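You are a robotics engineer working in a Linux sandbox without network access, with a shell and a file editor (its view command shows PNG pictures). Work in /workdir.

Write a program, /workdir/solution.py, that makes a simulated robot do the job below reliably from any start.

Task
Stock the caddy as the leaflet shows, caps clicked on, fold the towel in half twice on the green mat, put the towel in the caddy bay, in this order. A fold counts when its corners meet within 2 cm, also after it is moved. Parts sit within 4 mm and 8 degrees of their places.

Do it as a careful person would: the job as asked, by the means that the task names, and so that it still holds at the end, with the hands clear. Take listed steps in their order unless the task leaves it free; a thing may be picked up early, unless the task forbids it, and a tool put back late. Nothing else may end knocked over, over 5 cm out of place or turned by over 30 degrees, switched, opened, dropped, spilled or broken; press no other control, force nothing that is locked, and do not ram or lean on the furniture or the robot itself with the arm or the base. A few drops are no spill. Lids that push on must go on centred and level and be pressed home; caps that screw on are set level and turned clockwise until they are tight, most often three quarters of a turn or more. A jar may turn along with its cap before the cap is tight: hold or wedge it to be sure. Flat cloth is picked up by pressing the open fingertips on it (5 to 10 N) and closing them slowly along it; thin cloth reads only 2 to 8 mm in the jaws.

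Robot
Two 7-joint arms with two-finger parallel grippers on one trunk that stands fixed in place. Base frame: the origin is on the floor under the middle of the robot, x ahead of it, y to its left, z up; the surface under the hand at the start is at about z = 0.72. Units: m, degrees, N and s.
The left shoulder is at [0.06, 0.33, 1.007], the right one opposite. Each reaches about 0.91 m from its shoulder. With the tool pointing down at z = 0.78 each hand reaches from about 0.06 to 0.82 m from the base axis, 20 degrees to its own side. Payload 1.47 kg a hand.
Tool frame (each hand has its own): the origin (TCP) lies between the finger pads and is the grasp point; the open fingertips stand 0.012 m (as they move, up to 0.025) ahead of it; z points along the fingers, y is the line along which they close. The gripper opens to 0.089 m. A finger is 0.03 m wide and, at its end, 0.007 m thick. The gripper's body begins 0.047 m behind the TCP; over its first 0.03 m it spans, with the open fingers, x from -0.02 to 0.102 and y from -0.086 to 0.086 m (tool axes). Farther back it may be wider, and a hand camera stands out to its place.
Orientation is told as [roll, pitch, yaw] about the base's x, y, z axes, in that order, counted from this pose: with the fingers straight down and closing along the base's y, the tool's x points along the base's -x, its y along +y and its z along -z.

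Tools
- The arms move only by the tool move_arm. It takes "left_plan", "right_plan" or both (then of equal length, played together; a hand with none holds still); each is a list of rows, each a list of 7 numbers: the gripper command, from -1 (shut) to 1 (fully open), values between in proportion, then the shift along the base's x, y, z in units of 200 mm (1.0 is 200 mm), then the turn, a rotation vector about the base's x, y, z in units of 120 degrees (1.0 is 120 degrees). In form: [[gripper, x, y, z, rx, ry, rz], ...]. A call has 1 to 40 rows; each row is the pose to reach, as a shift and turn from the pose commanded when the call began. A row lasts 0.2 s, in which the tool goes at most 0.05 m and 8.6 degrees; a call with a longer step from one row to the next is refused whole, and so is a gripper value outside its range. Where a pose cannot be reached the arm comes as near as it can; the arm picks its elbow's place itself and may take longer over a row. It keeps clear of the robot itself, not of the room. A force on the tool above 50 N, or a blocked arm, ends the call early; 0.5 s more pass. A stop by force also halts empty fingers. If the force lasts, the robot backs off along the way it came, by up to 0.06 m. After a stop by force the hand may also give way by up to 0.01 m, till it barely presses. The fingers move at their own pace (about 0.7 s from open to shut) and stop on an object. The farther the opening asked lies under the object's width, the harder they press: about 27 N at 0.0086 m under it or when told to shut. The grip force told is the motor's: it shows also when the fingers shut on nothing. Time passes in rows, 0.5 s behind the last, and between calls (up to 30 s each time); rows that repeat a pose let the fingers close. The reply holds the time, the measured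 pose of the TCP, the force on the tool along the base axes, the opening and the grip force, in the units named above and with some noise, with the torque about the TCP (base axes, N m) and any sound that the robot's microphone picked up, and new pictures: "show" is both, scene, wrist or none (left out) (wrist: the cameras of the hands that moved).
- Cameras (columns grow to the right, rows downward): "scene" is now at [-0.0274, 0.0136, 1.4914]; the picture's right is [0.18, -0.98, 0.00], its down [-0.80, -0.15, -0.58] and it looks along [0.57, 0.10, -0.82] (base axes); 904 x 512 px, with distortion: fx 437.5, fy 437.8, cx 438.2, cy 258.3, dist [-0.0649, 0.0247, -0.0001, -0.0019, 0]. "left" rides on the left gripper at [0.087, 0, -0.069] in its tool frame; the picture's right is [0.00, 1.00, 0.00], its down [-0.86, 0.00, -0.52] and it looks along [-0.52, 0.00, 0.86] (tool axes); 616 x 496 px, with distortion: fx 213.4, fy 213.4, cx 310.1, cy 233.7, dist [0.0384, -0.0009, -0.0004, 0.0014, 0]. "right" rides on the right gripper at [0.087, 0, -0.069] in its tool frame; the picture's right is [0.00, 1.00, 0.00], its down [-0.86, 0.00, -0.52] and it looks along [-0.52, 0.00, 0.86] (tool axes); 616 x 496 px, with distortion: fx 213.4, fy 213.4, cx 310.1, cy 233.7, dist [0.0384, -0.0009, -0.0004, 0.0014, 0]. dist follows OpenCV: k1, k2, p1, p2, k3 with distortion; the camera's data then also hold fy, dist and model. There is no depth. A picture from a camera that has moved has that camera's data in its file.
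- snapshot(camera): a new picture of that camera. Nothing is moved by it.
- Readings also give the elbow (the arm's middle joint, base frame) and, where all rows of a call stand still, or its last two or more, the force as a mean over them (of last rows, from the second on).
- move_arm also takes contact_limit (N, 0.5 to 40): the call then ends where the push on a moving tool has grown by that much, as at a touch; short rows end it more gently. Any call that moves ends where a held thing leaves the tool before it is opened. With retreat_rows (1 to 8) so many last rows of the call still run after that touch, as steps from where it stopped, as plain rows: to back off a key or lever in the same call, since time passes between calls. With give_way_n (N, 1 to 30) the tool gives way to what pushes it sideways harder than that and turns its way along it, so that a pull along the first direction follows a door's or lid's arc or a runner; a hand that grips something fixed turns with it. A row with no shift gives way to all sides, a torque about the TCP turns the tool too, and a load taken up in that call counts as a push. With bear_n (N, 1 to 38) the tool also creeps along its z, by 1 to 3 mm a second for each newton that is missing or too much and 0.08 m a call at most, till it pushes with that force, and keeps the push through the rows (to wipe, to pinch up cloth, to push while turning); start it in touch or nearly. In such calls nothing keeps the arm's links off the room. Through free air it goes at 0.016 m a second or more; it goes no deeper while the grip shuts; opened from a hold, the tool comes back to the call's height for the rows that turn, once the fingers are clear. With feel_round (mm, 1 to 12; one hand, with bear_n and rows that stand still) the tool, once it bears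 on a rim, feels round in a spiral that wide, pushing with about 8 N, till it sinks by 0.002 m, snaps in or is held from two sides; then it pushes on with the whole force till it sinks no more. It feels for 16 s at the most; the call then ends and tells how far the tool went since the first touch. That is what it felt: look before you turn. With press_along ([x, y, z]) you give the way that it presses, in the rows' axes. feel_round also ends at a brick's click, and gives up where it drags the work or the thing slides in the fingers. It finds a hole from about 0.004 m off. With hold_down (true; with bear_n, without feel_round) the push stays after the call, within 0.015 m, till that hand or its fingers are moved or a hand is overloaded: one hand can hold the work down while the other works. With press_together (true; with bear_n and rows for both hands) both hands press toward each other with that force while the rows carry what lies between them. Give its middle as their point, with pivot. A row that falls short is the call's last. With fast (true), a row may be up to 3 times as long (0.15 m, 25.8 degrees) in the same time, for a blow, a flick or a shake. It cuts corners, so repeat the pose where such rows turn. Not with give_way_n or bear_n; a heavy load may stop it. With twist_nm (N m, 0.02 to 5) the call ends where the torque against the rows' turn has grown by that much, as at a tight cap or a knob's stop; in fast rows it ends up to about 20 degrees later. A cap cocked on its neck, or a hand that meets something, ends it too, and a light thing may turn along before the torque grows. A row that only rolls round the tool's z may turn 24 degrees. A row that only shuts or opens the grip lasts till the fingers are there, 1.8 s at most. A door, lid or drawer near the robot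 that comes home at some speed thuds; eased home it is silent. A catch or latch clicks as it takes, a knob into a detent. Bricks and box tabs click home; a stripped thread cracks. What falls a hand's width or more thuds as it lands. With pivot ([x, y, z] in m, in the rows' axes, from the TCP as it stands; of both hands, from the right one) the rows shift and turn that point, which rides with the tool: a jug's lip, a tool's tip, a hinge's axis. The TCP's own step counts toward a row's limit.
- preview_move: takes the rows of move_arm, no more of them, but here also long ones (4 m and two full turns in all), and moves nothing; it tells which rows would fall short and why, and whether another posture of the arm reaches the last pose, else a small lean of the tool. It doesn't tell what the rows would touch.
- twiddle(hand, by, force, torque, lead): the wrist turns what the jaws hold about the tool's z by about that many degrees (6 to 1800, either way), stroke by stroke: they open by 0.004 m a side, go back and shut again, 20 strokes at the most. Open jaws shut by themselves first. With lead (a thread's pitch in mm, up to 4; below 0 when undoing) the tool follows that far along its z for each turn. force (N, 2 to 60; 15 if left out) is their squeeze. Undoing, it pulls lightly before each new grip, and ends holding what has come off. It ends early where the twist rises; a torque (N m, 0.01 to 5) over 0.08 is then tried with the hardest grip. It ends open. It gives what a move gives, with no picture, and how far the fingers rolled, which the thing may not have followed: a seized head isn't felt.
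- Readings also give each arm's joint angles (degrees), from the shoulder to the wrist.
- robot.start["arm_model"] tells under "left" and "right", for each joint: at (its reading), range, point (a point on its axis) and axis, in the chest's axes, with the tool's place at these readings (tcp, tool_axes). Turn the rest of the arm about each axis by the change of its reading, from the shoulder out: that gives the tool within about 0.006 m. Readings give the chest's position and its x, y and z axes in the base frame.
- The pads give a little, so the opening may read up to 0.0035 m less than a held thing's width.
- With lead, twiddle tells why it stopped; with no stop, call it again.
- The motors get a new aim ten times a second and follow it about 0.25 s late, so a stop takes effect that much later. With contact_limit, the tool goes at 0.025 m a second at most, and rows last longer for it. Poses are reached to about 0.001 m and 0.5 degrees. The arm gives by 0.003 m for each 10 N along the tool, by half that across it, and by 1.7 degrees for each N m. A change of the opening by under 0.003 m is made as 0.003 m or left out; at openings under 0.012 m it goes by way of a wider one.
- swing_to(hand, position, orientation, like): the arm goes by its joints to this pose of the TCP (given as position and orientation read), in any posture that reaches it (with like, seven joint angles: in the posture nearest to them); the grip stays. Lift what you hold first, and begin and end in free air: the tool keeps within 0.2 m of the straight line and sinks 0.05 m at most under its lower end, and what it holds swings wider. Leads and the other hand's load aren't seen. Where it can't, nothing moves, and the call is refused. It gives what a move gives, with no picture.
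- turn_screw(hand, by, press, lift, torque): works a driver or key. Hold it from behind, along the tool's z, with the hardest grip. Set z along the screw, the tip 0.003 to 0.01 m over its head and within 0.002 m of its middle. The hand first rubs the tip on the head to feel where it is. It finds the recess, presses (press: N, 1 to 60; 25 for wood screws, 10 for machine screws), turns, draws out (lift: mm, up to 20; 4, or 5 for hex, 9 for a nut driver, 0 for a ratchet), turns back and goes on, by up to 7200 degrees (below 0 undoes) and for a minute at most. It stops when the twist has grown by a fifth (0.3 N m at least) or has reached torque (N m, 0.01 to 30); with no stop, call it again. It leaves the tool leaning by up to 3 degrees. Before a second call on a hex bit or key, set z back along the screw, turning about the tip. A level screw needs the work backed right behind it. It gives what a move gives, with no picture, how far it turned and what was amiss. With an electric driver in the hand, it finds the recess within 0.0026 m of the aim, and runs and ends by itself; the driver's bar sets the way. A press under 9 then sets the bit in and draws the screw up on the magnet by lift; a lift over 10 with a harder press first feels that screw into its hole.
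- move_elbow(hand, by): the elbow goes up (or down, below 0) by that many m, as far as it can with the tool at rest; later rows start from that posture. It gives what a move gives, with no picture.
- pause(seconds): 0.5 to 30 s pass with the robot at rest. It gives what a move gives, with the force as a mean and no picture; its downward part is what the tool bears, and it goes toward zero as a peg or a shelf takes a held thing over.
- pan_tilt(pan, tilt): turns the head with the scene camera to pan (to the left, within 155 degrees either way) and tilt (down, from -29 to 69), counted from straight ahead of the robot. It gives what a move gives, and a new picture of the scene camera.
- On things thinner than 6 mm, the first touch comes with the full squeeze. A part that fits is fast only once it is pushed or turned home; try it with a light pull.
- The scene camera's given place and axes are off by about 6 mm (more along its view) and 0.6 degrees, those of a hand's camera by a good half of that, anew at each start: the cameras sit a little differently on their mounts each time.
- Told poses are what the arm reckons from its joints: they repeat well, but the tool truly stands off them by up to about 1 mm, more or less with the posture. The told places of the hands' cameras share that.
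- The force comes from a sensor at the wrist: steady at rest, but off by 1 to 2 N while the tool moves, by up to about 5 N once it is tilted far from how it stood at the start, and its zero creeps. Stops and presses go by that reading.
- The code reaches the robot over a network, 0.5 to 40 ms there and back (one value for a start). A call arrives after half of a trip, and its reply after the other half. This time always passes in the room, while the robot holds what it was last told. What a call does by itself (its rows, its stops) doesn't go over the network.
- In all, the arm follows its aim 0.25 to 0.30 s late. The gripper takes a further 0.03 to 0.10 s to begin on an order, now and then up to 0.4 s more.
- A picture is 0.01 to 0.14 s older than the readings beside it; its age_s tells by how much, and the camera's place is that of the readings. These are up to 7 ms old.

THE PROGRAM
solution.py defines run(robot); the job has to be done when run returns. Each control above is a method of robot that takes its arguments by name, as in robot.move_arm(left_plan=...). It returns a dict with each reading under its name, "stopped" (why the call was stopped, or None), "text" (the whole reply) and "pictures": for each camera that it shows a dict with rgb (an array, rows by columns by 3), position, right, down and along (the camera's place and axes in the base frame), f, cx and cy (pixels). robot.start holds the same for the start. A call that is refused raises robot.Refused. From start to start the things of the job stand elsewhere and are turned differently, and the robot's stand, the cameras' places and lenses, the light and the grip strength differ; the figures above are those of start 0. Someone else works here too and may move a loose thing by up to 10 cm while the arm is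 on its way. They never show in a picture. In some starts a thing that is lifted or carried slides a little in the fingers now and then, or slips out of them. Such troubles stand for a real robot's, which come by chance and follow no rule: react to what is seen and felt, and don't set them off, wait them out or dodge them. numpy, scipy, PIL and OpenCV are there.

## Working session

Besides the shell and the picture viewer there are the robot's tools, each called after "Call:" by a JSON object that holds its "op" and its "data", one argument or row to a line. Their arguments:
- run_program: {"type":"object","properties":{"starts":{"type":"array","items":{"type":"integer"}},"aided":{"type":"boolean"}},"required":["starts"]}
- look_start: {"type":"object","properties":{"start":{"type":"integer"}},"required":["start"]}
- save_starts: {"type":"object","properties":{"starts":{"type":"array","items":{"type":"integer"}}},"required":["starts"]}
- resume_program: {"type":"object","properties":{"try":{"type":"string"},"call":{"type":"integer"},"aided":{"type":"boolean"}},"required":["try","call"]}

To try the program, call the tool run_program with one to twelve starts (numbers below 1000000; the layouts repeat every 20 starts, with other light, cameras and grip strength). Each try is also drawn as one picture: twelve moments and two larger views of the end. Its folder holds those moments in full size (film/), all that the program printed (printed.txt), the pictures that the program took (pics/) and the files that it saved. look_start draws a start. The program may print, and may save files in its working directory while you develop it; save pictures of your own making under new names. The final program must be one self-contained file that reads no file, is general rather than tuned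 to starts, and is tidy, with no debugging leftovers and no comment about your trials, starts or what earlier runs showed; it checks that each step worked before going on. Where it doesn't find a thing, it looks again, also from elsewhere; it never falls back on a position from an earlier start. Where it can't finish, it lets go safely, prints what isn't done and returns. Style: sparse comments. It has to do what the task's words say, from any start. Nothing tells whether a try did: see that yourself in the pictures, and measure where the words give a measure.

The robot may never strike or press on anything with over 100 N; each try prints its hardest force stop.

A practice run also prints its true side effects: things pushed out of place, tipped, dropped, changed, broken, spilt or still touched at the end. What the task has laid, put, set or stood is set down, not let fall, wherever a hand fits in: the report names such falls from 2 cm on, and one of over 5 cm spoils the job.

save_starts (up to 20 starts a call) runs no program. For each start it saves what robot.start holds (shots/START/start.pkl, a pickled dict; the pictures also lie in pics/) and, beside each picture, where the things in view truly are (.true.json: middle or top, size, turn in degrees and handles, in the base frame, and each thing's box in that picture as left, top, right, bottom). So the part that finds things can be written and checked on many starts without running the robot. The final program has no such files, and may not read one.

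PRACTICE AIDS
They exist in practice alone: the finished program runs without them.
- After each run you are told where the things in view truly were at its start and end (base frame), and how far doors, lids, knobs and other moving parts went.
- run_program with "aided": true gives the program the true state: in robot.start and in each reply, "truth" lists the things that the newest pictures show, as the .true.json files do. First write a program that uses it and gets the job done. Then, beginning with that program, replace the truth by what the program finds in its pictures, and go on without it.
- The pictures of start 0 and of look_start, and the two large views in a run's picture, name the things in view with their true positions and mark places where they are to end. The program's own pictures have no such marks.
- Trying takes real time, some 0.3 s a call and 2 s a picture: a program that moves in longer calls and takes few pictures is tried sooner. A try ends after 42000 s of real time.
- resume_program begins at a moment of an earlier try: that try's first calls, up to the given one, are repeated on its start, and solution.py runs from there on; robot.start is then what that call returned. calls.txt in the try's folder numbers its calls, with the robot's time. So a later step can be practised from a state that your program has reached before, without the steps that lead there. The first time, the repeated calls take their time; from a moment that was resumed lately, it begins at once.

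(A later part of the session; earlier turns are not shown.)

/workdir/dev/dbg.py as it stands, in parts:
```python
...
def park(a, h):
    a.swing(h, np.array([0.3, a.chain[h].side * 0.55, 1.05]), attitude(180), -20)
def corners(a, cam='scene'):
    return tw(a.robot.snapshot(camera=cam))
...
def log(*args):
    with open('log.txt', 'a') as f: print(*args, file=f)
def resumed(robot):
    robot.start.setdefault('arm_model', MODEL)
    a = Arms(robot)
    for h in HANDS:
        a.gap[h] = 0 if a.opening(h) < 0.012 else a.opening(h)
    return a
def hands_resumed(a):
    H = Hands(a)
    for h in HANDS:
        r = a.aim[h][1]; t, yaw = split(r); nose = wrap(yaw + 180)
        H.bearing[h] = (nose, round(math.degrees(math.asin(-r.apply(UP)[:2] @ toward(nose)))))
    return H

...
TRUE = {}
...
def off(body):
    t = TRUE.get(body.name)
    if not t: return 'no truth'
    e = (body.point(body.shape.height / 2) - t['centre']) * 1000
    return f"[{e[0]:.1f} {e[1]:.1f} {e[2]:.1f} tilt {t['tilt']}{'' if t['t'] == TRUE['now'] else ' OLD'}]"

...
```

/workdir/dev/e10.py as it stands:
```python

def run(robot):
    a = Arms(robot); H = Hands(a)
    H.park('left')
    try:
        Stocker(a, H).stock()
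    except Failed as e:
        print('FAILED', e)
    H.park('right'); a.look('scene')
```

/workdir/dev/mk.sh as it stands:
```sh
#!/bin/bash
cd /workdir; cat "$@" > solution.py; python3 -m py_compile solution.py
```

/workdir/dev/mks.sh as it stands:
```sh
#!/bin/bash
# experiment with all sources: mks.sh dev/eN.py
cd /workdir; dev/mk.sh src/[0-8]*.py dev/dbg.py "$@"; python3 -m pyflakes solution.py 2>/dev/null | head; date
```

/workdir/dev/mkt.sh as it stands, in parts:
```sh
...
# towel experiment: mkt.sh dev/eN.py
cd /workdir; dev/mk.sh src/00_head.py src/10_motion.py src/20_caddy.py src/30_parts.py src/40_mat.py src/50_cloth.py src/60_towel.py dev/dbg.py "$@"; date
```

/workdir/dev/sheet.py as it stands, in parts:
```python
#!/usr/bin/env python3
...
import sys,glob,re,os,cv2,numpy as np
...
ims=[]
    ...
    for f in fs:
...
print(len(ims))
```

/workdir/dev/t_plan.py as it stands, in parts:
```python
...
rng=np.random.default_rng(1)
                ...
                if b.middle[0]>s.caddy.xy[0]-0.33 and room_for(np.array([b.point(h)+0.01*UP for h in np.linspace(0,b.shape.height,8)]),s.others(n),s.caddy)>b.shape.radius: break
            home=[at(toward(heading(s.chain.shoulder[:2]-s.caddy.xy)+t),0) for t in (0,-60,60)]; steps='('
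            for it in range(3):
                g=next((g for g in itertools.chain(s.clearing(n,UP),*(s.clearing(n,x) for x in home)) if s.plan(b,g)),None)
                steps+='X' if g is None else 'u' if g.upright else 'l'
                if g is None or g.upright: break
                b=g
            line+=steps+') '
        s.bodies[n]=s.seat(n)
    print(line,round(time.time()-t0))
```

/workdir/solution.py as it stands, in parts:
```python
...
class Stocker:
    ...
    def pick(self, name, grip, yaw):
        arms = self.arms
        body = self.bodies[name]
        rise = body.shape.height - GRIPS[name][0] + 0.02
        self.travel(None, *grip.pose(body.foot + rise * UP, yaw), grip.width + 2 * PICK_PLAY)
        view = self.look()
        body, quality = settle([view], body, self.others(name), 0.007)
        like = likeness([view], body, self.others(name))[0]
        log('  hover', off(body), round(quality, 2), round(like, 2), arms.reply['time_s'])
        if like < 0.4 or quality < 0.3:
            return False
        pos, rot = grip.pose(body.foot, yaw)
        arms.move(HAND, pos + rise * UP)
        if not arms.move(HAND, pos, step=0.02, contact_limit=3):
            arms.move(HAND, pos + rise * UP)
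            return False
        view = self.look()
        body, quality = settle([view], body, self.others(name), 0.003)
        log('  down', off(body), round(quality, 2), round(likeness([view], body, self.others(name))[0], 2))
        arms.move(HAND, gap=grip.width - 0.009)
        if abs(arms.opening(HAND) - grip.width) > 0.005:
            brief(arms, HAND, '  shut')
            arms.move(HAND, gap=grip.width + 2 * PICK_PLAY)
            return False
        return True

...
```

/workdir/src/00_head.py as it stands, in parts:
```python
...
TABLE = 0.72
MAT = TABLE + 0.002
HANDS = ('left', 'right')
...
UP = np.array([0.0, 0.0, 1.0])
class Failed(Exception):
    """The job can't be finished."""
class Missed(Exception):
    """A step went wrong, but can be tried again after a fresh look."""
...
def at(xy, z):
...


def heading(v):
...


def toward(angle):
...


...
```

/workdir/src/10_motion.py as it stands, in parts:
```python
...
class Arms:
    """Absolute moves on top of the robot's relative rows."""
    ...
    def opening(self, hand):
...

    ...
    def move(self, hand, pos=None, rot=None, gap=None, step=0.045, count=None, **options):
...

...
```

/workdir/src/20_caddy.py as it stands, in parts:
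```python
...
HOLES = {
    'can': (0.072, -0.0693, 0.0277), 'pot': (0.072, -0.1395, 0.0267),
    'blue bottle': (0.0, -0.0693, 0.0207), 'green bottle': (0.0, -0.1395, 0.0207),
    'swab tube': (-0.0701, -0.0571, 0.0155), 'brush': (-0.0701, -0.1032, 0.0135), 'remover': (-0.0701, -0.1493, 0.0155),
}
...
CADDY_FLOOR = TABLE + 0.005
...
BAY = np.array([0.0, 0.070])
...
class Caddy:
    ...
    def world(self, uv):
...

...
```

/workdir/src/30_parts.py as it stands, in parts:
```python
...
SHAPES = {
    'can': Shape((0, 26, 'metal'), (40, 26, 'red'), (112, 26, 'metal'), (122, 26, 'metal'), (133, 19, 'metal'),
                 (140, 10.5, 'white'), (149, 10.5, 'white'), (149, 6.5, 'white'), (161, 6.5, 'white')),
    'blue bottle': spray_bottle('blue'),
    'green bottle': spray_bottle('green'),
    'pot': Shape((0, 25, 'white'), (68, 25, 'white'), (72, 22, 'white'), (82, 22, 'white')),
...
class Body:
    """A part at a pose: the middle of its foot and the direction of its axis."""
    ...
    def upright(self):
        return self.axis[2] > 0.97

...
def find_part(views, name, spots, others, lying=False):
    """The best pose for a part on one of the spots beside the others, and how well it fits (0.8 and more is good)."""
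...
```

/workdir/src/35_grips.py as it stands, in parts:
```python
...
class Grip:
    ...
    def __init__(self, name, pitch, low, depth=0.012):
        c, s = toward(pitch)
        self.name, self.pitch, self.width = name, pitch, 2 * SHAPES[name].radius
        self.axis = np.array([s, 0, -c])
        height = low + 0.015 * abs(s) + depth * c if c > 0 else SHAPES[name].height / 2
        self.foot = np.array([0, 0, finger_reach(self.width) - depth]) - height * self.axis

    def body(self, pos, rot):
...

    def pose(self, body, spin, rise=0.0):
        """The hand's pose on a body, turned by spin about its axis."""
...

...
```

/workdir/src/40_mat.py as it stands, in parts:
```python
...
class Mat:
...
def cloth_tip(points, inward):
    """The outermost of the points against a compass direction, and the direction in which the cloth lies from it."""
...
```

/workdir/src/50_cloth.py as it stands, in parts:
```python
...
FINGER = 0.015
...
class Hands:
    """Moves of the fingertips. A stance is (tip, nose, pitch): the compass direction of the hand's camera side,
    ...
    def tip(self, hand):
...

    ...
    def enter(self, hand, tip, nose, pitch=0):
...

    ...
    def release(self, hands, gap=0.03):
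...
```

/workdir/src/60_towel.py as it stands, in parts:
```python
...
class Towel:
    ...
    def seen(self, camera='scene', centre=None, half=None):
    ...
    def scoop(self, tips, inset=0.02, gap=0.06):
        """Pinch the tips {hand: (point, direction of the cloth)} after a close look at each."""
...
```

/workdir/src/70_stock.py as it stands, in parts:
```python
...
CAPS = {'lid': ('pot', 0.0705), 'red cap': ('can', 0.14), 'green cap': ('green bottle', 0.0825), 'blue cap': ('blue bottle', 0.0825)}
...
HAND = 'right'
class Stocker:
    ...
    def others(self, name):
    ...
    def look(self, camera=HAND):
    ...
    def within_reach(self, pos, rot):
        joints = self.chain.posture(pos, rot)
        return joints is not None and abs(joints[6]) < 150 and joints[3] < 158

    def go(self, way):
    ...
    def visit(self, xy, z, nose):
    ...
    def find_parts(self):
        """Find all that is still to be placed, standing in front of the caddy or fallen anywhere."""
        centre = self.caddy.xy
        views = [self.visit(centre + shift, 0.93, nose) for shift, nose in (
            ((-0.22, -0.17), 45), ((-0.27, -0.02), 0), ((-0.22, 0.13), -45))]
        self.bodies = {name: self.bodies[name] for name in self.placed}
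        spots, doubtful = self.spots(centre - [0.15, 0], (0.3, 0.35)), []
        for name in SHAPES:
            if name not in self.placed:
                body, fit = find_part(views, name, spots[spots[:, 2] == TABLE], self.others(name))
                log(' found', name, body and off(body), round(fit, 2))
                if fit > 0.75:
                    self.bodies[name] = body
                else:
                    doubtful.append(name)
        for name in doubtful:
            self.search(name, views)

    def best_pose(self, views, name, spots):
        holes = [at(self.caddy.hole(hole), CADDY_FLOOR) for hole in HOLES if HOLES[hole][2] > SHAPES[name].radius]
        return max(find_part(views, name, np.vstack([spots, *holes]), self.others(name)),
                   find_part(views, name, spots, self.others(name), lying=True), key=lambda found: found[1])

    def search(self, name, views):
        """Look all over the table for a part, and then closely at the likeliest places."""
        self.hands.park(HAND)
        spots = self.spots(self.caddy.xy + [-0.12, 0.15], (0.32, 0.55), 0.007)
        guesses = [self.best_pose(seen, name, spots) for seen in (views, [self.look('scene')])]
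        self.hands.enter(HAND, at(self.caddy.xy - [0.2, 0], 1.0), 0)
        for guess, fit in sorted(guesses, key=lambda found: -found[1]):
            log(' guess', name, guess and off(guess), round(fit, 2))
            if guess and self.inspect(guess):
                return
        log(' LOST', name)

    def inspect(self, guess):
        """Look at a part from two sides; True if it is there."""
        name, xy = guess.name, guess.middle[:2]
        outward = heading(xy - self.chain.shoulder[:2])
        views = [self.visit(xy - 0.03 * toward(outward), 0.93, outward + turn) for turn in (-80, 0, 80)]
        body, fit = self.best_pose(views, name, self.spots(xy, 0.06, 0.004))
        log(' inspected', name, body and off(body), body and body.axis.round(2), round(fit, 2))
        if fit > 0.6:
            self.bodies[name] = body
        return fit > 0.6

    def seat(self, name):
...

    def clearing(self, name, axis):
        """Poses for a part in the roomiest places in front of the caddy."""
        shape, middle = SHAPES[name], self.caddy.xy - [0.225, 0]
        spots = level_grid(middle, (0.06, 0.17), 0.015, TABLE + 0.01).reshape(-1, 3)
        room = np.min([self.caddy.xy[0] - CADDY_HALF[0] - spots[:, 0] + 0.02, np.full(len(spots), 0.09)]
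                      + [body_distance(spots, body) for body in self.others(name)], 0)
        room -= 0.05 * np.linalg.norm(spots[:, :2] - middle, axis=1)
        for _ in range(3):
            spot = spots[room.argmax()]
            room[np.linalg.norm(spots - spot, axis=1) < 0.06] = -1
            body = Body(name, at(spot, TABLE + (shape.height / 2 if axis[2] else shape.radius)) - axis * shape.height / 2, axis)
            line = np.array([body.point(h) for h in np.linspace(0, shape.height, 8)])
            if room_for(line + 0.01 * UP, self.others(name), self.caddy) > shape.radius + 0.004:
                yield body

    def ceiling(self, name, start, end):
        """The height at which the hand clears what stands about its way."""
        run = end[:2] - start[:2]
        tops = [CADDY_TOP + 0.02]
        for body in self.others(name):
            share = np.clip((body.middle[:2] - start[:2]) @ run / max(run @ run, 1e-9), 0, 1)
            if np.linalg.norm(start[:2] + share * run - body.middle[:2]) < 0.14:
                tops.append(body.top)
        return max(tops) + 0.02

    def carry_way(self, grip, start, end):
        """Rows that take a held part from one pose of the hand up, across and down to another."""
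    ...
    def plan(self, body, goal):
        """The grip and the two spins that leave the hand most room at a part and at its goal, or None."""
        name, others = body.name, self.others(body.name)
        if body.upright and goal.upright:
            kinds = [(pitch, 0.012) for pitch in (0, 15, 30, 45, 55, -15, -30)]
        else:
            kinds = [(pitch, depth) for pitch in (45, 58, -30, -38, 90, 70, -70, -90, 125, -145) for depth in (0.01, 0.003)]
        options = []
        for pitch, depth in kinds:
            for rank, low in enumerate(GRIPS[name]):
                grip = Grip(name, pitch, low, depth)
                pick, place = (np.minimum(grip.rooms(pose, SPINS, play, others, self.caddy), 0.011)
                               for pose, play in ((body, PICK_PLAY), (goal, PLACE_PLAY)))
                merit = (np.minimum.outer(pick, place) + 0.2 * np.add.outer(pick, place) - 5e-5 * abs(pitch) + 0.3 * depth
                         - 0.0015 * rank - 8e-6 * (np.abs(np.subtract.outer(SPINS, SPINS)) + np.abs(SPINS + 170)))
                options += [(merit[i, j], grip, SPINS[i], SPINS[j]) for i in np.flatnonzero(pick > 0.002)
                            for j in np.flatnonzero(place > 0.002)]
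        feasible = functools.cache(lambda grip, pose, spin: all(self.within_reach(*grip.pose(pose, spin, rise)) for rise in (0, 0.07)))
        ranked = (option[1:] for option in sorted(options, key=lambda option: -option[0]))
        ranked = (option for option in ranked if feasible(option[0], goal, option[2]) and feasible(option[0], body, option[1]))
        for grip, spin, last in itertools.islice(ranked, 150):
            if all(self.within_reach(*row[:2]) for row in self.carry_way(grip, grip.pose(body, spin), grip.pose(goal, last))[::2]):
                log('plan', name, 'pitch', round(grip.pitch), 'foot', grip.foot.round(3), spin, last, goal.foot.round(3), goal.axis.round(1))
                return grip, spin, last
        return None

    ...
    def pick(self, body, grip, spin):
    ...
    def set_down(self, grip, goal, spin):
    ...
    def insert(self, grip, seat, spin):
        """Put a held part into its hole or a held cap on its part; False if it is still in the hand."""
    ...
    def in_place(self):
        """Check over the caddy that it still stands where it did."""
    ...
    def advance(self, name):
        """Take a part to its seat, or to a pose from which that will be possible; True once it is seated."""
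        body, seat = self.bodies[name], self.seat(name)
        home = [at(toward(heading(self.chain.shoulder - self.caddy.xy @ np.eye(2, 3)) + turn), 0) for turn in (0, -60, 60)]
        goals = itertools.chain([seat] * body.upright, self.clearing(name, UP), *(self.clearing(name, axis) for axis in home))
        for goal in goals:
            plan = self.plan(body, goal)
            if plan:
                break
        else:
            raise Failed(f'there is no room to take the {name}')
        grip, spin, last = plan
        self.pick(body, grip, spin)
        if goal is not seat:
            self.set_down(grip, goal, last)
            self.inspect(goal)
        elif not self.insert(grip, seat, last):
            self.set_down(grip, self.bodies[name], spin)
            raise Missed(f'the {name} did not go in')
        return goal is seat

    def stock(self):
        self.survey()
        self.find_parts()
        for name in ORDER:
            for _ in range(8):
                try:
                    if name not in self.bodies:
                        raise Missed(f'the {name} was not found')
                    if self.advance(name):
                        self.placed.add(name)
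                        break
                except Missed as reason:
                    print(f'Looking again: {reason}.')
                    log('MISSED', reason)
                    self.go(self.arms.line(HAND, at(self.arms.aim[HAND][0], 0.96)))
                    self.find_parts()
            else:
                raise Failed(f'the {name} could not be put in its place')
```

```bash
cd /workdir; python3 - <<'EOF'
p='src/70_stock.py'; s=open(p).read()
i,j=s.index("    def clearing("),s.index("    def ceiling(")
s=s[:i]+'''    def route(self, body):
        """The next pose for a part, and the plan to get it there: its seat, or else a step by way of the empty bay."""
        shape = body.shape
        spots = [self.caddy.world(BAY + shift) for shift in ((0, 0), (0.05, 0), (-0.05, 0))]
        standing = [Body(body.name, at(spot, CADDY_FLOOR)) for spot in spots]
        lying = (Body(body.name, at(spots[0] - toward(a) * shape.height / 2, CADDY_FLOOR + shape.radius), at(toward(a), 0))
                 for a in (180, -135, 135, -90, 90, 0))
        onward = (pose for pose in lying if any(self.plan(pose, stand) for stand in standing))
        for goal in itertools.chain([self.seat(body.name)] * body.upright, standing, onward):
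            plan = self.plan(body, goal)
            if plan:
                return goal, plan
        raise Failed(f'there is no room to take the {body.name}')

'''+s[j:]
i,j=s.index("        body, seat = self.bodies[name], self.seat(name)\n        home"),s.index("    def stock(")
s=s[:i]+'''        body = self.bodies[name]
        goal, (grip, spin, last) = self.route(body)
        log('plan', name, 'pitch', round(grip.pitch), 'foot', grip.foot.round(3), spin, last, goal.foot.round(3), goal.axis.round(1))
        self.pick(body, grip, spin)
        if not np.allclose(goal.foot, self.seat(name).foot):
            self.set_down(grip, goal, last)
            if not self.inspect(goal):
                raise Missed(f'the {name} did not stay where it was put')
            return False
        if not self.insert(grip, goal, last):
            self.set_down(grip, self.bodies[name], spin)
            raise Missed(f'the {name} did not go in')
        return True

'''+s[j:]
s=s.replace("""                log('plan', name, 'pitch', round(grip.pitch), 'foot', grip.foot.round(3), spin, last, goal.foot.round(3), goal.axis.round(1))
                return grip""","                return grip")
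s=s.replace("name, others = body.name, self.others(body.name)\n        if body.upright and","name, others = body.name, self.others(body.name)\n        if body.upright and")
s=s.replace("joints[3] < 158","joints[3] < 163")
open(p,'w').write(s)
p='src/30_parts.py'; s=open(p).read()
s=s.replace("return self.axis[2] > 0.97","return bool(self.axis[2] > 0.97)"); open(p,'w').write(s)
p='dev/t_plan.py'; s=open(p).read()
i,j=s.index("            home="),s.index("            line+=steps")
s=s[:i]+'''            steps='('
            if n in CAPS and rng.random()<0.4: b=Body(n,at(b.middle,TABLE+b.shape.height),-UP); steps+='i'
            for it in range(3):
                try: g=s.route(b)[0]
                except Failed: g=None
                steps+='X' if g is None else 'u' if g.upright else 'l'
                if g is None: break
                if g.upright:
                    if not s.plan(g,s.seat(n)): steps+='!'
                    break
                b=g
'''+s[j:]
open(p,'w').write(s)
EOF
cd dev; (python3 t_plan.py 0 10 > ../tmp/p1.txt 2>&1 & python3 t_plan.py 10 20 > ../tmp/p2.txt 2>&1; wait); cat ../tmp/p1.txt ../tmp/p2.txt
```

```text
0: 0(u) 30(lu) 0(iX) 15(X) 0(u) 0(u) -15(iX) -15(iX) 0(lu) 0(lu) 0(u)  43
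1: 0(u) 30(lu) 0(iX) 15(lu) 0(lu) 0(u) -15(lu) 15(iX) 0(u) 0(X) 0(lu)  32
2: 0(lu) 30(u) 0(iX) -15(iX) 0(X) 0(lu) -15(lu) 15(u) 0(u) 0(u) 15(u)  25
3: 0(lu) 30(u) -15(lu) 15(iX) 0(u) 15(u) 15(lu) -15(lu) 0(u) 0(lu) 0(u)  19
4: 15(lu) 30(lu) 15(u) 15(lu) 0(u) 0(u) 15(lu) 15(lu) 0(u) 0(lu) 0(u)  23
5: 0(lu) 30(lu) 15(iX) 15(iX) 0(lu) 0(u) 15(X) 15(iX) 0(u) 0(u) 0(u)  38
6: 15(lu) 30(u) 30(u) 15(lu) 15(u) 0(u) 15(lu) 15(X) 0(u) 0(lu) 15(u)  20
7: 0(u) 30(u) 0(u) 15(u) 0(u) 15(lu) -15(lu) 15(lu) 0(u) 0(u) 0(u)  11
8: 0(u) 30(u) -15(u) 15(u) 0(u) 0(u) -15(lu) -15(iX) 0(lu) -15(X) 15(lu)  23
9: 0(u) 30(u) 0(u) -15(iX) 0(u) 0(X) -15(X) 15(iX) 15(u) 15(u) 0(lu)  29
10: 15(u) 30(lu) 30(u) 30(lu) 15(lu) 15(u) 15(lu) 15(u) 0(u) 0(u) 0(u)  24
11: 0(lu) 30(u) 0(iX) 30(lu) 0(lu) 0(lu) -15(lu) 15(u) 0(lu) 0(lu) 0(lu)  24
12: 0(lu) 30(lu) 0(iX) 15(iX) 0(u) 0(u) 15(iX) -15(lu) 0(u) -15(lu) 15(u)  23
13: 0(u) 30(lu) 0(u) 15(lu) 0(u) 0(u) 15(iX) 15(iX) 0(u) -15(u) 0(u)  22
14: 15(lu) 30(u) 15(u) 15(iX) 0(u) 15(X) 15(lu) 15(u) 0(u) 0(u) 15(u)  20
15: 0(X) 30(u) 0(u) -15(u) 0(u) 0(u) -15(iX) 15(iX) 0(u) 0(u) 0(u)  27
16: 0(u) 30(u) 0(iX) 15(iX) 0(u) 0(lu) -15(lu) 15(lu) 0(u) 0(u) 0(lu)  23
17: 0(u) 30(u) 0(lu) 15(lu) 0(u) 15(X) -15(lu) -15(lu) 0(lu) 0(lu) 15(lu)  23
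18: 0(u) 30(u) 0(iX) 15(iX) 0(u) 0(u) -15(lu) 15(iX) 0(lu) 0(X) 0(lu)  28
19: 0(lu) 30(u) 0(iX) -15(lu) 0(u) 0(u) -15(u) 15(lu) 0(u) 0(u) 0(u)  16
```

```bash
cd /workdir; python3 - <<'EOF'
p='src/70_stock.py'; s=open(p).read()
s=s.replace("90, 70, -70, -90, 125, -145)","90, 70, -70, -90, -125, -135, 145)"); open(p,'w').write(s)
p='src/35_grips.py'; s=open(p).read()
s=s.replace('''        height = low + 0.015 * abs(s) + depth * c if c > 0 else SHAPES[name].height / 2
''','''        height = low + 0.015 * abs(s) + depth * abs(c)
        if abs(pitch) > 60:
            height = SHAPES[name].height - height if abs(pitch) > 100 else SHAPES[name].height * 0.45
''')
open(p,'w').write(s)
EOF
cd dev; (python3 t_plan.py 0 3 > ../tmp/p1.txt 2>&1 & python3 t_plan.py 10 13 > ../tmp/p2.txt 2>&1; wait); cat ../tmp/p1.txt ../tmp/p2.txt; cd ..
cat > dev/e11.py <<'EOF'

# drops parts on purpose to practise the recovery
_carry = Stocker.carry
DROPS = {}
def _dropping(self, grip, goal, spin, rise):
    if grip.name in DROPS:
        share = DROPS.pop(grip.name)
        way = self.carry_way(grip, self.arms.aim[HAND], grip.pose(goal, spin, rise))
        k = max(2, int(len(way) * share))
        self.go(way[:k] + [(p, r, grip.width + 0.012) for p, r, g in way[k:k + 3]]); self.arms.move(HAND, gap=0.005)
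        log('DROPPED', grip.name, self.arms.aim[HAND][0].round(3)); TRUE['held'] = None
        raise Missed('dropped')
    return _carry(self, grip, goal, spin, rise)
Stocker.carry = _dropping
def run(robot):
    a = Arms(robot); H = Hands(a)
    rng = np.random.default_rng(int(abs(robot.start['left_position'][0] * 1e4 + robot.start['right_position'][1] * 1e6)))
    DROPS.update({n: rng.uniform(0.15, 0.7) for n in [*rng.choice(list(CAPS), 2, replace=False), *rng.choice(list(HOLES), 2, replace=False)]})
    log(DROPS)
    H.park('left')
    try:
        Stocker(a, H).stock()
    except Failed as e:
        print('FAILED', e)
    H.park('right'); a.look('scene')
EOF
dev/mks.sh dev/e11.py
```

```text
0: 0(u) 30(X) 0(iX) 15(lu) 0(u) 0(u) -15(iX) -15(iX) 0(lu) 0(lu) 0(u)  41
1: 0(u) 30(lu) 0(ilu) 15(lu) 0(lu) 0(u) -15(lu) 15(iX) 0(u) 0(lu) 0(lu)  30
2: 0(lu) 30(u) 0(ilu) -15(iX) 0(X) 0(lu) -15(lu) 15(u) 0(u) 0(u) 15(u)  25
10: 15(u) 30(lu) 30(u) 30(lu) 15(lu) 15(u) 15(lu) 15(u) 0(u) 0(u) 0(u)  21
11: 0(lu) 30(u) 0(ilu) 30(lu) 0(lu) 0(lu) -15(lu) 15(u) 0(lu) 0(lu) 0(lu)  23
12: 0(lu) 30(lu) 0(ilu) 15(iX) 0(u) 0(u) 15(iX) -15(lu) 0(u) -15(lu) 15(u)  24
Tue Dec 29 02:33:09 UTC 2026
```

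Call:
{"op": "run_program", "data": {
  "starts": [106],
  "aided": true
}}

```text
start 106: the program ran to its end; ended at 410 s after 263 calls; force stops 0; side effects: kit green cap on the floor; picture: runs/017_start106/film.png
truly, at the start (base frame, m): cleaning caddy middle [0.735, -0.253, 0.738], turned -86.0 degrees; air duster can middle [0.465, -0.09, 0.8], turned 73.0 degrees; wipes pot middle [0.559, -0.374, 0.761], turned -7.0 degrees; blue spray bottle middle [0.554, -0.262, 0.772], turned -156.0 degrees; green spray bottle middle [0.55, -0.121, 0.772], turned -168.0 degrees; swab tube middle [0.481, -0.354, 0.759], turned -14.0 degrees; keyboard brush middle [0.423, -0.185, 0.76], turned -38.0 degrees; label remover bottle middle [0.487, -0.176, 0.757], turned -178.0 degrees; blue spray cap middle [0.555, -0.185, 0.733], turned 131.0 degrees; green spray cap middle [0.489, -0.267, 0.733], turned -48.0 degrees; red spray cap middle [0.447, -0.414, 0.733], turned -52.0 degrees; teal pot lid middle [0.557, -0.458, 0.728], turned -10.0 degrees; towel middle [0.629, 0.098, 0.74], its own corners [[0.65, 0.141, 0.723], [0.716, 0.068, 0.752], [0.704, 0.002, 0.723], [0.507, 0.107, 0.723]], 29% lying open; green mat top [0.66, 0.15, 0.722], turned -90.0 degrees; caddy bay top [0.73, -0.183, 0.725], turned -86.0 degrees
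truly, at the end (base frame, m): cleaning caddy middle [0.735, -0.253, 0.738], turned -86.0 degrees; air duster can middle [0.465, -0.09, 0.8], turned 73.0 degrees; wipes pot middle [0.506, -0.312, 0.745], turned -168.0 degrees; blue spray bottle middle [0.558, -0.243, 0.772], turned -141.0 degrees; green spray bottle middle [0.55, -0.121, 0.772], turned -168.0 degrees; swab tube middle [0.475, -0.356, 0.759], turned -15.0 degrees; keyboard brush middle [0.423, -0.185, 0.76], turned -38.0 degrees; label remover bottle middle [0.487, -0.176, 0.757], turned -178.0 degrees; blue spray cap middle [0.555, -0.185, 0.733], turned 131.0 degrees; green spray cap middle [0.317, -0.197, 0.013], turned -4.0 degrees; red spray cap middle [0.447, -0.414, 0.733], turned -52.0 degrees; teal pot lid middle [0.557, -0.458, 0.728], turned -10.0 degrees; towel middle [0.629, 0.098, 0.74], its own corners [[0.65, 0.141, 0.723], [0.716, 0.068, 0.752], [0.704, 0.002, 0.723], [0.507, 0.107, 0.723]], 29% lying open; green mat top [0.66, 0.15, 0.722], turned -90.0 degrees; caddy bay top [0.73, -0.183, 0.725], turned -86.0 degrees
Looking again: dropped.
Looking again: the fingers touched something on the way to the pot.
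Looking again: the fingers touched something on the way to the pot.
Looking again: the fingers touched something on the way to the pot.
Looking again: the fingers touched something on the way to the pot.
Looking again: the fingers touched something on the way to the pot.
Looking again: the fingers touched something on the way to the pot.
Looking again: the fingers touched something on the way to the pot.
FAILED the pot could not be put in its place
```

```bash
cd /workdir; grep -v -E "^  seen|^ found.*\] 1\.[0-9]*$" runs/017*/log.txt | cut -c1-150
```

```text
{np.str_('red cap'): 0.4063269458042914, np.str_('blue cap'): 0.6903573234825299, np.str_('pot'): 0.42788473451760856, np.str_('blue bottle'): 0.63550
caddy [ 0.7344 -0.2529] 4.09 0.8690989017486572 0.7333333333333333 [-0.0009, 0.0003, -0.006, -0.0007, 0.009, -0.001] 26.0
plan pot pitch 15 foot [-0.014  0.     0.065] -165 -165 [ 0.816 -0.387  0.725] [0. 0. 1.]
   !! 46.7 ['heard: thud'] [[-27, 35, 27, 87, -13, 48, -13]]
DROPPED pot [ 0.728 -0.383  0.91 ]
MISSED dropped
  ## MOVED pot [0.559, -0.374, 0.761] -> [0.505, -0.312, 0.745] tilt 90 yaw -7.0 -168.0 between 40.3 51.9
  ## MOVED blue bottle [0.554, -0.262, 0.772] -> [0.558, -0.243, 0.772] tilt 0 yaw -156.0 -141.0 between 40.3 51.9
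  ## MOVED swab tube [0.481, -0.354, 0.759] -> [0.475, -0.356, 0.759] tilt 0 yaw -14.0 -15.0 between 40.3 51.9
  ## MOVED green cap [0.489, -0.267, 0.733] -> [0.317, -0.197, 0.013] tilt 0 yaw -48.0 -4.0 between 40.3 51.9
 found pot [5.0 -13.1 16.0 tilt 90] 0.78
 found green cap [313.6 159.7 720.5 tilt 0] 0.43
 guess green cap [527.6 532.3 720.5 tilt 0] 0.47
   !! 68.9 ['right hand out of reach, approached as far as the arm can: row 14 (row 14: the arm is stretched; short by 0.036 m and 5.0 degrees)'] [[39
   !! 70.2 ['right hand out of reach, approached as far as the arm can: row 2 (row 2: the arm is stretched; short by 0.007 m and 6.0 degrees)'] [[38, 
   !! 71.2 ['right hand out of reach, approached as far as the arm can: row 2 (row 2: the arm is stretched; short by 0.003 m and 4.0 degrees)'] [[38, 
 inspected green cap [551.8 519.6 722.5 tilt 0] [ 0.99 -0.02  0.16] 0.43
 guess green cap [226.2 102.9 720.5 tilt 0] 0.35
 inspected green cap [241.0 161.5 713.4 tilt 0] [ 0.01 -1.   -0.03] 0.44
 LOST green cap
plan pot pitch 15 foot [-0.014  0.     0.065] -165 -165 [ 0.816 -0.387  0.725] [0. 0. 1.]
MISSED the fingers touched something on the way to the pot
 found pot [4.6 -13.1 16.0 tilt 90] 0.76
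 found green cap [294.2 159.7 720.5 tilt 0] 0.37
 guess green cap [528.6 532.3 720.5 tilt 0] 0.44
   !! 113.7 ['right hand out of reach, approached as far as the arm can: row 14 (row 14: the arm is stretched; short by 0.036 m and 5.0 degrees)'] [[3
   !! 115.5 ['right hand out of reach, approached as far as the arm can: row 2 (row 2: the arm is stretched; short by 0.007 m and 6.0 degrees)'] [[39,
   !! 116.5 ['right hand out of reach, approached as far as the arm can: row 2 (row 2: the arm is stretched; short by 0.004 m and 4.0 degrees)'] [[38,
 inspected green cap [553.1 520.5 720.8 tilt 0] [ 0.96 -0.08  0.28] 0.53
 guess green cap [432.6 157.9 720.5 tilt 0] 0.35
 inspected green cap [390.3 163.1 716.0 tilt 0] [ 0.   -0.99  0.15] 0.4
 LOST green cap
plan pot pitch 15 foot [-0.014  0.     0.065] -165 -165 [ 0.816 -0.387  0.725] [0. 0. 1.]
MISSED the fingers touched something on the way to the pot
 found pot [7.2 -16.1 16.0 tilt 90] 0.76
 found green cap [297.6 158.7 720.5 tilt 0] 0.41
 guess green cap [473.4 167.5 720.5 tilt 0] 0.46
 inspected green cap [391.6 228.6 711.3 tilt 0] [ 0.93  0.36 -0.08] 0.41
 guess green cap [243.2 183.7 720.5 tilt 0] 0.27
 inspected green cap [244.1 163.2 714.4 tilt 0] [ 0.01 -0.97  0.26] 0.47
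 LOST green cap
plan pot pitch 15 foot [-0.014  0.     0.065] -165 -165 [ 0.816 -0.387  0.725] [0. 0. 1.]
MISSED the fingers touched something on the way to the pot
 found pot [5.2 -12.3 16.0 tilt 90] 0.77
 found green cap [234.2 100.9 720.5 tilt 0] 0.38
 guess green cap [527.4 531.9 720.5 tilt 0] 0.45
   !! 209.3 ['right hand out of reach, approached as far as the arm can: row 14 (row 14: the arm is stretched; short by 0.034 m and 4.0 degrees)'] [[3
   !! 210.5 ['right hand out of reach, approached as far as the arm can: row 2 (row 2: the arm is stretched; short by 0.007 m and 6.0 degrees)'] [[38,
   !! 212.3 ['right hand out of reach, approached as far as the arm can: row 2 (row 2: the arm is stretched; short by 0.003 m and 4.0 degrees)'] [[38,
 inspected green cap [549.5 517.9 725.2 tilt 0] [1.   0.03 0.09] 0.46
 guess green cap [235.2 102.9 720.5 tilt 0] 0.29
 inspected green cap [235.4 160.7 709.8 tilt 0] [ 0.97 -0.03  0.25] 0.44
 LOST green cap
plan pot pitch 15 foot [-0.014  0.     0.065] -165 -165 [ 0.816 -0.387  0.725] [0. 0. 1.]
MISSED the fingers touched something on the way to the pot
 found pot [6.0 -11.5 16.0 tilt 90] 0.79
 found green cap [311.2 159.7 720.5 tilt 0] 0.43
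 guess green cap [527.6 532.3 720.5 tilt 0] 0.46
   !! 254.0 ['right hand out of reach, approached as far as the arm can: row 14 (row 14: the arm is stretched; short by 0.035 m and 4.0 degrees)'] [[3
   !! 255.2 ['right hand out of reach, approached as far as the arm can: row 2 (row 2: the arm is stretched; short by 0.007 m and 6.0 degrees)'] [[38,
   !! 257.0 ['right hand out of reach, approached as far as the arm can: row 2 (row 2: the arm is stretched; short by 0.003 m and 4.0 degrees)'] [[38,
 inspected green cap [550.1 518.9 724.0 tilt 0] [0.99 0.02 0.15] 0.46
 guess green cap [430.4 157.7 720.5 tilt 0] 0.35
 inspected green cap [360.2 163.3 717.6 tilt 0] [-0.01 -0.97  0.24] 0.48
 LOST green cap
plan pot pitch 15 foot [-0.014  0.     0.065] -165 -165 [ 0.816 -0.387  0.725] [0. 0. 1.]
MISSED the fingers touched something on the way to the pot
 found pot [4.8 -12.5 16.0 tilt 90] 0.79
 found green cap [234.2 100.9 720.5 tilt 0] 0.38
 guess green cap [529.4 532.3 720.5 tilt 0] 0.44
   !! 297.4 ['right hand out of reach, approached as far as the arm can: row 14 (row 14: the arm is stretched; short by 0.038 m and 5.0 degrees)'] [[3
   !! 298.7 ['right hand out of reach, approached as far as the arm can: row 2 (row 2: the arm is stretched; short by 0.007 m and 6.0 degrees)'] [[38,
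   !! 299.9 ['right hand out of reach, approached as far as the arm can: row 2 (row 2: the arm is stretched; short by 0.004 m and 4.0 degrees)'] [[38,
 inspected green cap [548.6 519.2 723.7 tilt 0] [-0.96 -0.19  0.19] 0.47
 guess green cap [351.8 167.3 720.5 tilt 0] 0.4
 inspected green cap [302.0 161.3 707.2 tilt 0] [-0.99 -0.01 -0.14] 0.47
 LOST green cap
plan pot pitch 15 foot [-0.014  0.     0.065] -165 -165 [ 0.816 -0.387  0.725] [0. 0. 1.]
MISSED the fingers touched something on the way to the pot
 found pot [4.4 -12.5 16.0 tilt 90] 0.78
 found green cap [234.2 100.9 720.5 tilt 0] 0.38
 guess green cap [473.6 167.7 720.5 tilt 0] 0.47
 inspected green cap [391.7 227.0 706.5 tilt 0] [-0.94 -0.34  0.06] 0.42
 guess green cap [350.6 166.3 720.5 tilt 0] 0.37
 inspected green cap [303.5 161.1 708.4 tilt 0] [0.98 0.   0.18] 0.47
 LOST green cap
plan pot pitch 15 foot [-0.014  0.     0.065] -165 -165 [ 0.816 -0.387  0.725] [0. 0. 1.]
MISSED the fingers touched something on the way to the pot
 found pot [5.0 -12.7 16.0 tilt 90] 0.78
 found green cap [314.8 159.5 720.5 tilt 0] 0.41
 guess green cap [526.6 532.3 720.5 tilt 0] 0.45
   !! 393.4 ['right hand out of reach, approached as far as the arm can: row 14 (row 14: the arm is stretched; short by 0.034 m and 4.0 degrees)'] [[3
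   !! 394.4 ['right hand out of reach, approached as far as the arm can: row 2 (row 2: the arm is stretched; short by 0.008 m and 7.0 degrees)'] [[39,
   !! 395.6 ['right hand out of reach, approached as far as the arm can: row 2 (row 2: the arm is stretched; short by 0.003 m and 4.0 degrees)'] [[38,
 inspected green cap [552.6 519.2 722.0 tilt 0] [ 0.94 -0.09  0.32] 0.49
 guess green cap [349.2 159.1 720.5 tilt 0] 0.35
 inspected green cap [298.0 161.5 709.9 tilt 0] [-0.99  0.02 -0.13] 0.46
 LOST green cap
```

```bash
cd /workdir; python3 - <<'EOF'
p='src/70_stock.py'; s=open(p).read()
i,j=s.index("        spots, doubtful = self.spots("),s.index("    def best_pose(")
s=s[:i]+'''        spots, doubtful = self.spots(centre - [0.15, 0], (0.3, 0.35)), []
        for name in SHAPES:
            if name not in self.placed:
                body, fit = find_part(views, name, spots[spots[:, 2] == TABLE], self.others(name))
                if fit < 1:
                    body, fit = self.best_pose(views, name, spots)
                    log(' found', name, body and off(body), body and body.axis.round(1), round(fit, 2))
                if fit > 0.7:
                    self.bodies[name] = body
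                    doubtful += [body] * (fit < 0.85 or not body.upright)
        for body in doubtful:
            if not self.inspect(body):
                del self.bodies[body.name]

'''+s[j:]
i,j=s.index("    def search("),s.index("    def inspect(")
s=s[:i]+'''    def search(self, name):
        """Look all over the table for a part, from the head and from the hand, and then closely at the likeliest places."""
        centre = self.caddy.xy
        spots = self.spots(centre + [-0.12, 0.15], (0.32, 0.55), 0.007)
        views = [self.visit(centre + shift, 0.98, nose) for shift, nose in (((-0.08, -0.1), 0), ((-0.2, 0.2), 0))]
        self.hands.park(HAND)
        guesses = [self.best_pose([view], name, spots) for view in (*views, self.look('scene'))]
        self.hands.enter(HAND, at(centre - [0.2, 0], 1.0), 0)
        for guess, fit in sorted(guesses, key=lambda found: -found[1]):
            log(' guess', name, guess and off(guess), round(fit, 2))
            if fit > 0.45 and self.inspect(guess):
                return
        raise Failed(f'the {name} was not found')

'''+s[j:]
s=s.replace('''                        raise Missed(f'the {name} was not found')
''','''                        self.search(name)
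''')
s=s.replace("fit > 0.6:\n            self.bodies[name] = body\n        return fit > 0.6","fit > 0.65:\n            self.bodies[name] = body\n        return fit > 0.65")
open(p,'w').write(s)
EOF
python3 dev/sheet.py 013_start2 6 0.34 'scene'; ls runs/013_start2/film | head -20; cat runs/013_start2/log.txt | cut -c1-220 | grep -v " up "
```

```text
18
00_0s.png
01_13s.png
02_29s.png
03_51s.png
04_55s.png
05_72s.png
06_84s.png
07_98s.png
08_110s.png
09_122s.png
10_138s.png
11_153s.png
mat [0.56029638 0.24942512] -0.11579764233019686 [0.45983399 0.4002876 ] {'scene': [0.0047, -0.0034, 0.0051, -0.0057, -0.0015, -0.0062], 'left': [0.0003, -0.0017, -0.0097, -0.0023, 0.006, 0.0031], 'right': [-0.0016, -0.0
scoop left [0.345 0.289] 4 from (array([0.36242028, 0.29757997]), np.float64(-7.684695223607122))
   towel [[0.416, 0.079, 0.859], [0.46, 0.115, 0.77], [0.337, 0.115, 0.945], [0.376, 0.084, 1.16]] open 0.13 top 1.187 sides [0.304 0.106 0.214 0.221]
   towel [[0.509, 0.28, 0.736], [0.485, 0.146, 0.723], [0.554, 0.377, 0.724], [0.548, 0.328, 0.94]] open 0.22 top 0.967 sides [0.213 0.137 0.241 0.222]
scoop right [0.486 0.146] 35 from (array([0.48763874, 0.14563364]), np.float64(36.801052072911716))
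   towel [[0.375, 0.351, 0.916], [0.407, 0.321, 1.179], [0.463, 0.322, 0.891], [0.443, 0.353, 0.777]] open 0.13 top 1.184 sides [0.155 0.267 0.293 0.12 ]
   towel [[0.387, 0.036, 0.721], [0.411, 0.028, 0.981], [0.456, 0.134, 0.739], [0.439, 0.317, 0.723]] open 0.22 top 0.981 sides [0.286 0.261 0.268 0.184]
scoop left [0.435 0.331] -74 from (array([0.44312853, 0.32801241]), np.float64(-78.58299751613879))
   !! 106.6 ["stopped in row 14 (right hand): the force on the tool changed by as much as was asked; the commanded pose now lies on the row's line, as far along as the tool got"] [[-8, -3, -14, 110, -1, 73, -136], [46, 7
span 0.427 [0.0033, 0.0024]
   towel [[0.377, 0.273, 0.811], [0.3, 0.094, 1.02], [0.429, 0.352, 0.839], [0.502, 0.524, 1.005]] open 0.15 top 1.028 sides [0.341 0.286 0.341 0.25 ]
   towel [[0.45, 0.24, 0.725], [0.54, -0.008, 0.773], [0.507, 0.32, 0.723], [0.738, 0.412, 0.747]] open 0.48 top 0.773 sides [0.336 0.268 0.333 0.25 ]
   towel [[0.45, 0.24, 0.725], [0.54, -0.008, 0.773], [0.506, 0.317, 0.723], [0.77, 0.368, 0.727]] open 0.5 top 0.773 sides [0.345 0.268 0.331 0.269]
scoop left [0.45  0.239] -20 from (array([0.45274898, 0.23823551]), np.float64(-20.181810759864845))
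   !! 137.9 ["stopped in row 6 (left hand): the force on the tool changed by as much as was asked; the commanded pose now lies on the row's line, as far along as the tool got"] [[21, -40, -17, 126, -10, 92, -38], [45, 12
span 0.237 [0.0029, 0.0024]
   towel [[0.331, 0.369, 1.097], [0.323, 0.105, 1.101], [0.341, 0.099, 0.755], [0.376, 0.377, 0.763]] open 0.11 top 1.101 sides [0.337 0.264 0.347 0.28 ]
   towel [[0.697, 0.362, 0.723], [0.694, 0.101, 0.74], [0.342, 0.095, 0.723], [0.353, 0.394, 0.723]] open 0.93 top 0.74 sides [0.345 0.262 0.352 0.299]
```

View /workdir/tmp/a.png

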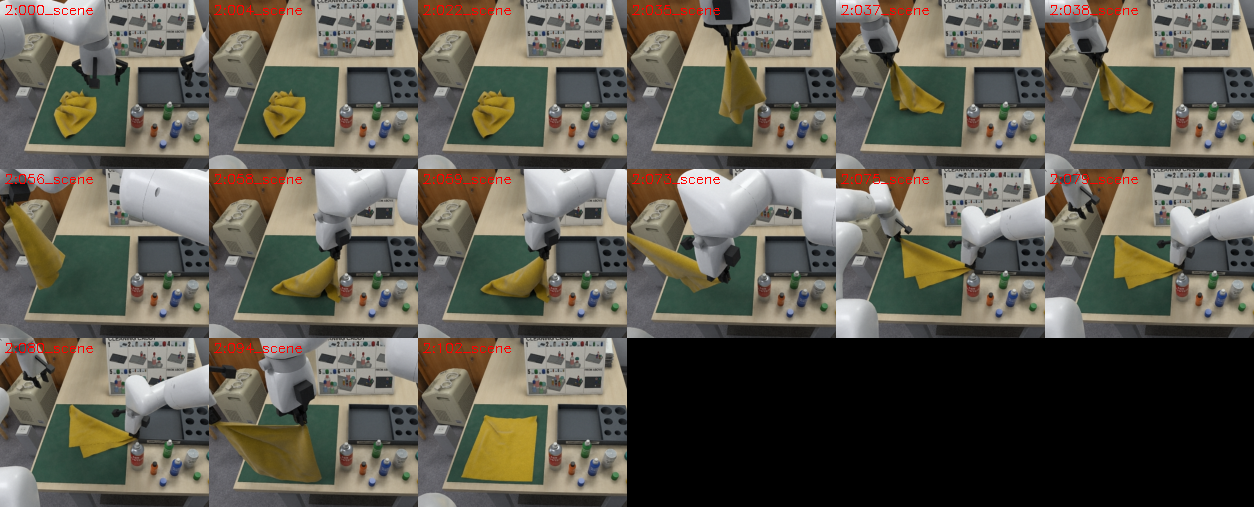

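```bash
cd /workdir
cat > dev/e12.py <<'EOF'

def pair(T, middle, ahead, span, height, pitch=25):
    side = toward(ahead + 90) * span / 2
    return {h: (at(middle + s * side, MAT + height), ahead - 45 * s, pitch) for h, s in zip(HANDS, (1, -1))}
def grips(H, pitch=25):
    return {h: (H.tip(h)[:2] - FINGER * math.cos(math.radians(pitch)) * toward(H.bearing[h][0])).round(3) for h in HANDS}
def run(robot):
    a = resumed(robot); T = Towel(a); H = T.hands = hands_resumed(a)
    T.mat = Mat(0.5603, 0.2494, 0, 0.46, 0.40)
    a.fix.update(scene=np.array([0.0047, -0.0034, 0.0051, -0.0057, -0.0015, -0.0062]), left=np.array([0.0003, -0.0017, -0.0097, -0.0023, 0.006, 0.0031]), right=np.array(RIGHT))
    pts = T.seen()
    tips = {'left': cloth_tip(pts, -45), 'right': cloth_tip(pts, 45)}
    H.enter('left', at(tips['left'][0], 0.92), tips['left'][1], 25)
    T.scoop({'left': tips['left']}, INSET, 0.05); corners(a, 'left')
    H.go({'left': [(H.tip('left') + [0, -0.025, 0],)]})
    H.enter('right', at(tips['right'][0], 1.0), tips['right'][1], 25)
    T.scoop({'right': tips['right']}, INSET, 0.05); corners(a, 'right')
    ahead = -30; way = toward(ahead)
    start = T.mat.world([-0.04, 0.02]) - way * 0.1
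    span = 0.22
    m = (H.tip('left') + H.tip('right'))[:2] / 2
    steps = [pair(T, m + [0.05, 0], 0, span, 0.2), pair(T, start - 0.03 * way, ahead, span, 0.37)]
    H.go({h: [s[h] for s in steps] for h in HANDS})
    H.go({h: [pair(T, start - 0.03 * way, ahead, 0.31, 0.37)[h]] for h in HANDS}, step=0.005, contact_limit=2)
    span = np.linalg.norm(H.tip('left') - H.tip('right')) - 0.004
    log('span', span, a.opening('left'), a.opening('right')); corners(a)
    steps = [pair(T, start + s * way, ahead, span, z) for s, z in ((-0.02, 0.345), (0.02, 0.32), (0.08, 0.27), (0.2, 0.155))]
    H.go({h: [s[h] for s in steps] for h in HANDS}, step=0.025)
    c = corners(a); corners(a, 'left'); corners(a, 'right')
    low = c[np.argsort(c[:, 2])[:2]]; low = low[np.argsort(-low[:, :2] @ toward(ahead + 90))]
    mid = low.mean(0)[:2]; ahead2 = heading(low[0] - low[1]) - 90; w2 = toward(ahead2)
    log('bottom', low, ahead2, (mid - start) @ way)
    end = mid + w2 * (INSET + 0.0136) * 0.707
    steps = [pair(T, end + s * w2, ahead2, span, z) for s, z in ((0.13, 0.135), (0.04, 0.06), (0.0, 0.025), (0.0, 0.012))]
    H.go({h: [s[h] for s in steps] for h in HANDS}, step=0.025)
    log(grips(H)); corners(a, 'left'); corners(a, 'right')
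    H.release(HANDS, 0.03)
    corners(a, 'left'); corners(a, 'right')
    H.go({h: [(at(H.tip(h), 0.92),)] for h in HANDS})
    for h in HANDS: H.park(h)
    corners(a)
INSET = 0.015
EOF
echo "RIGHT = $(grep -o "'right': \[.*\]" runs/013_start2/log.txt | cut -d: -f2)" >> dev/e12.py; tail -1 dev/e12.py; dev/mks.sh dev/e12.py; tail -3 runs/013_start2/calls.txt
```

```text
RIGHT =  [-0.0016, -0.0012, 0.0016, 0.0023, -0.0071, 0.0023]
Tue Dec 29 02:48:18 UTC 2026
82 150.8 s swing_to
83 153.1 s swing_to
84 153.1 s snapshot
```

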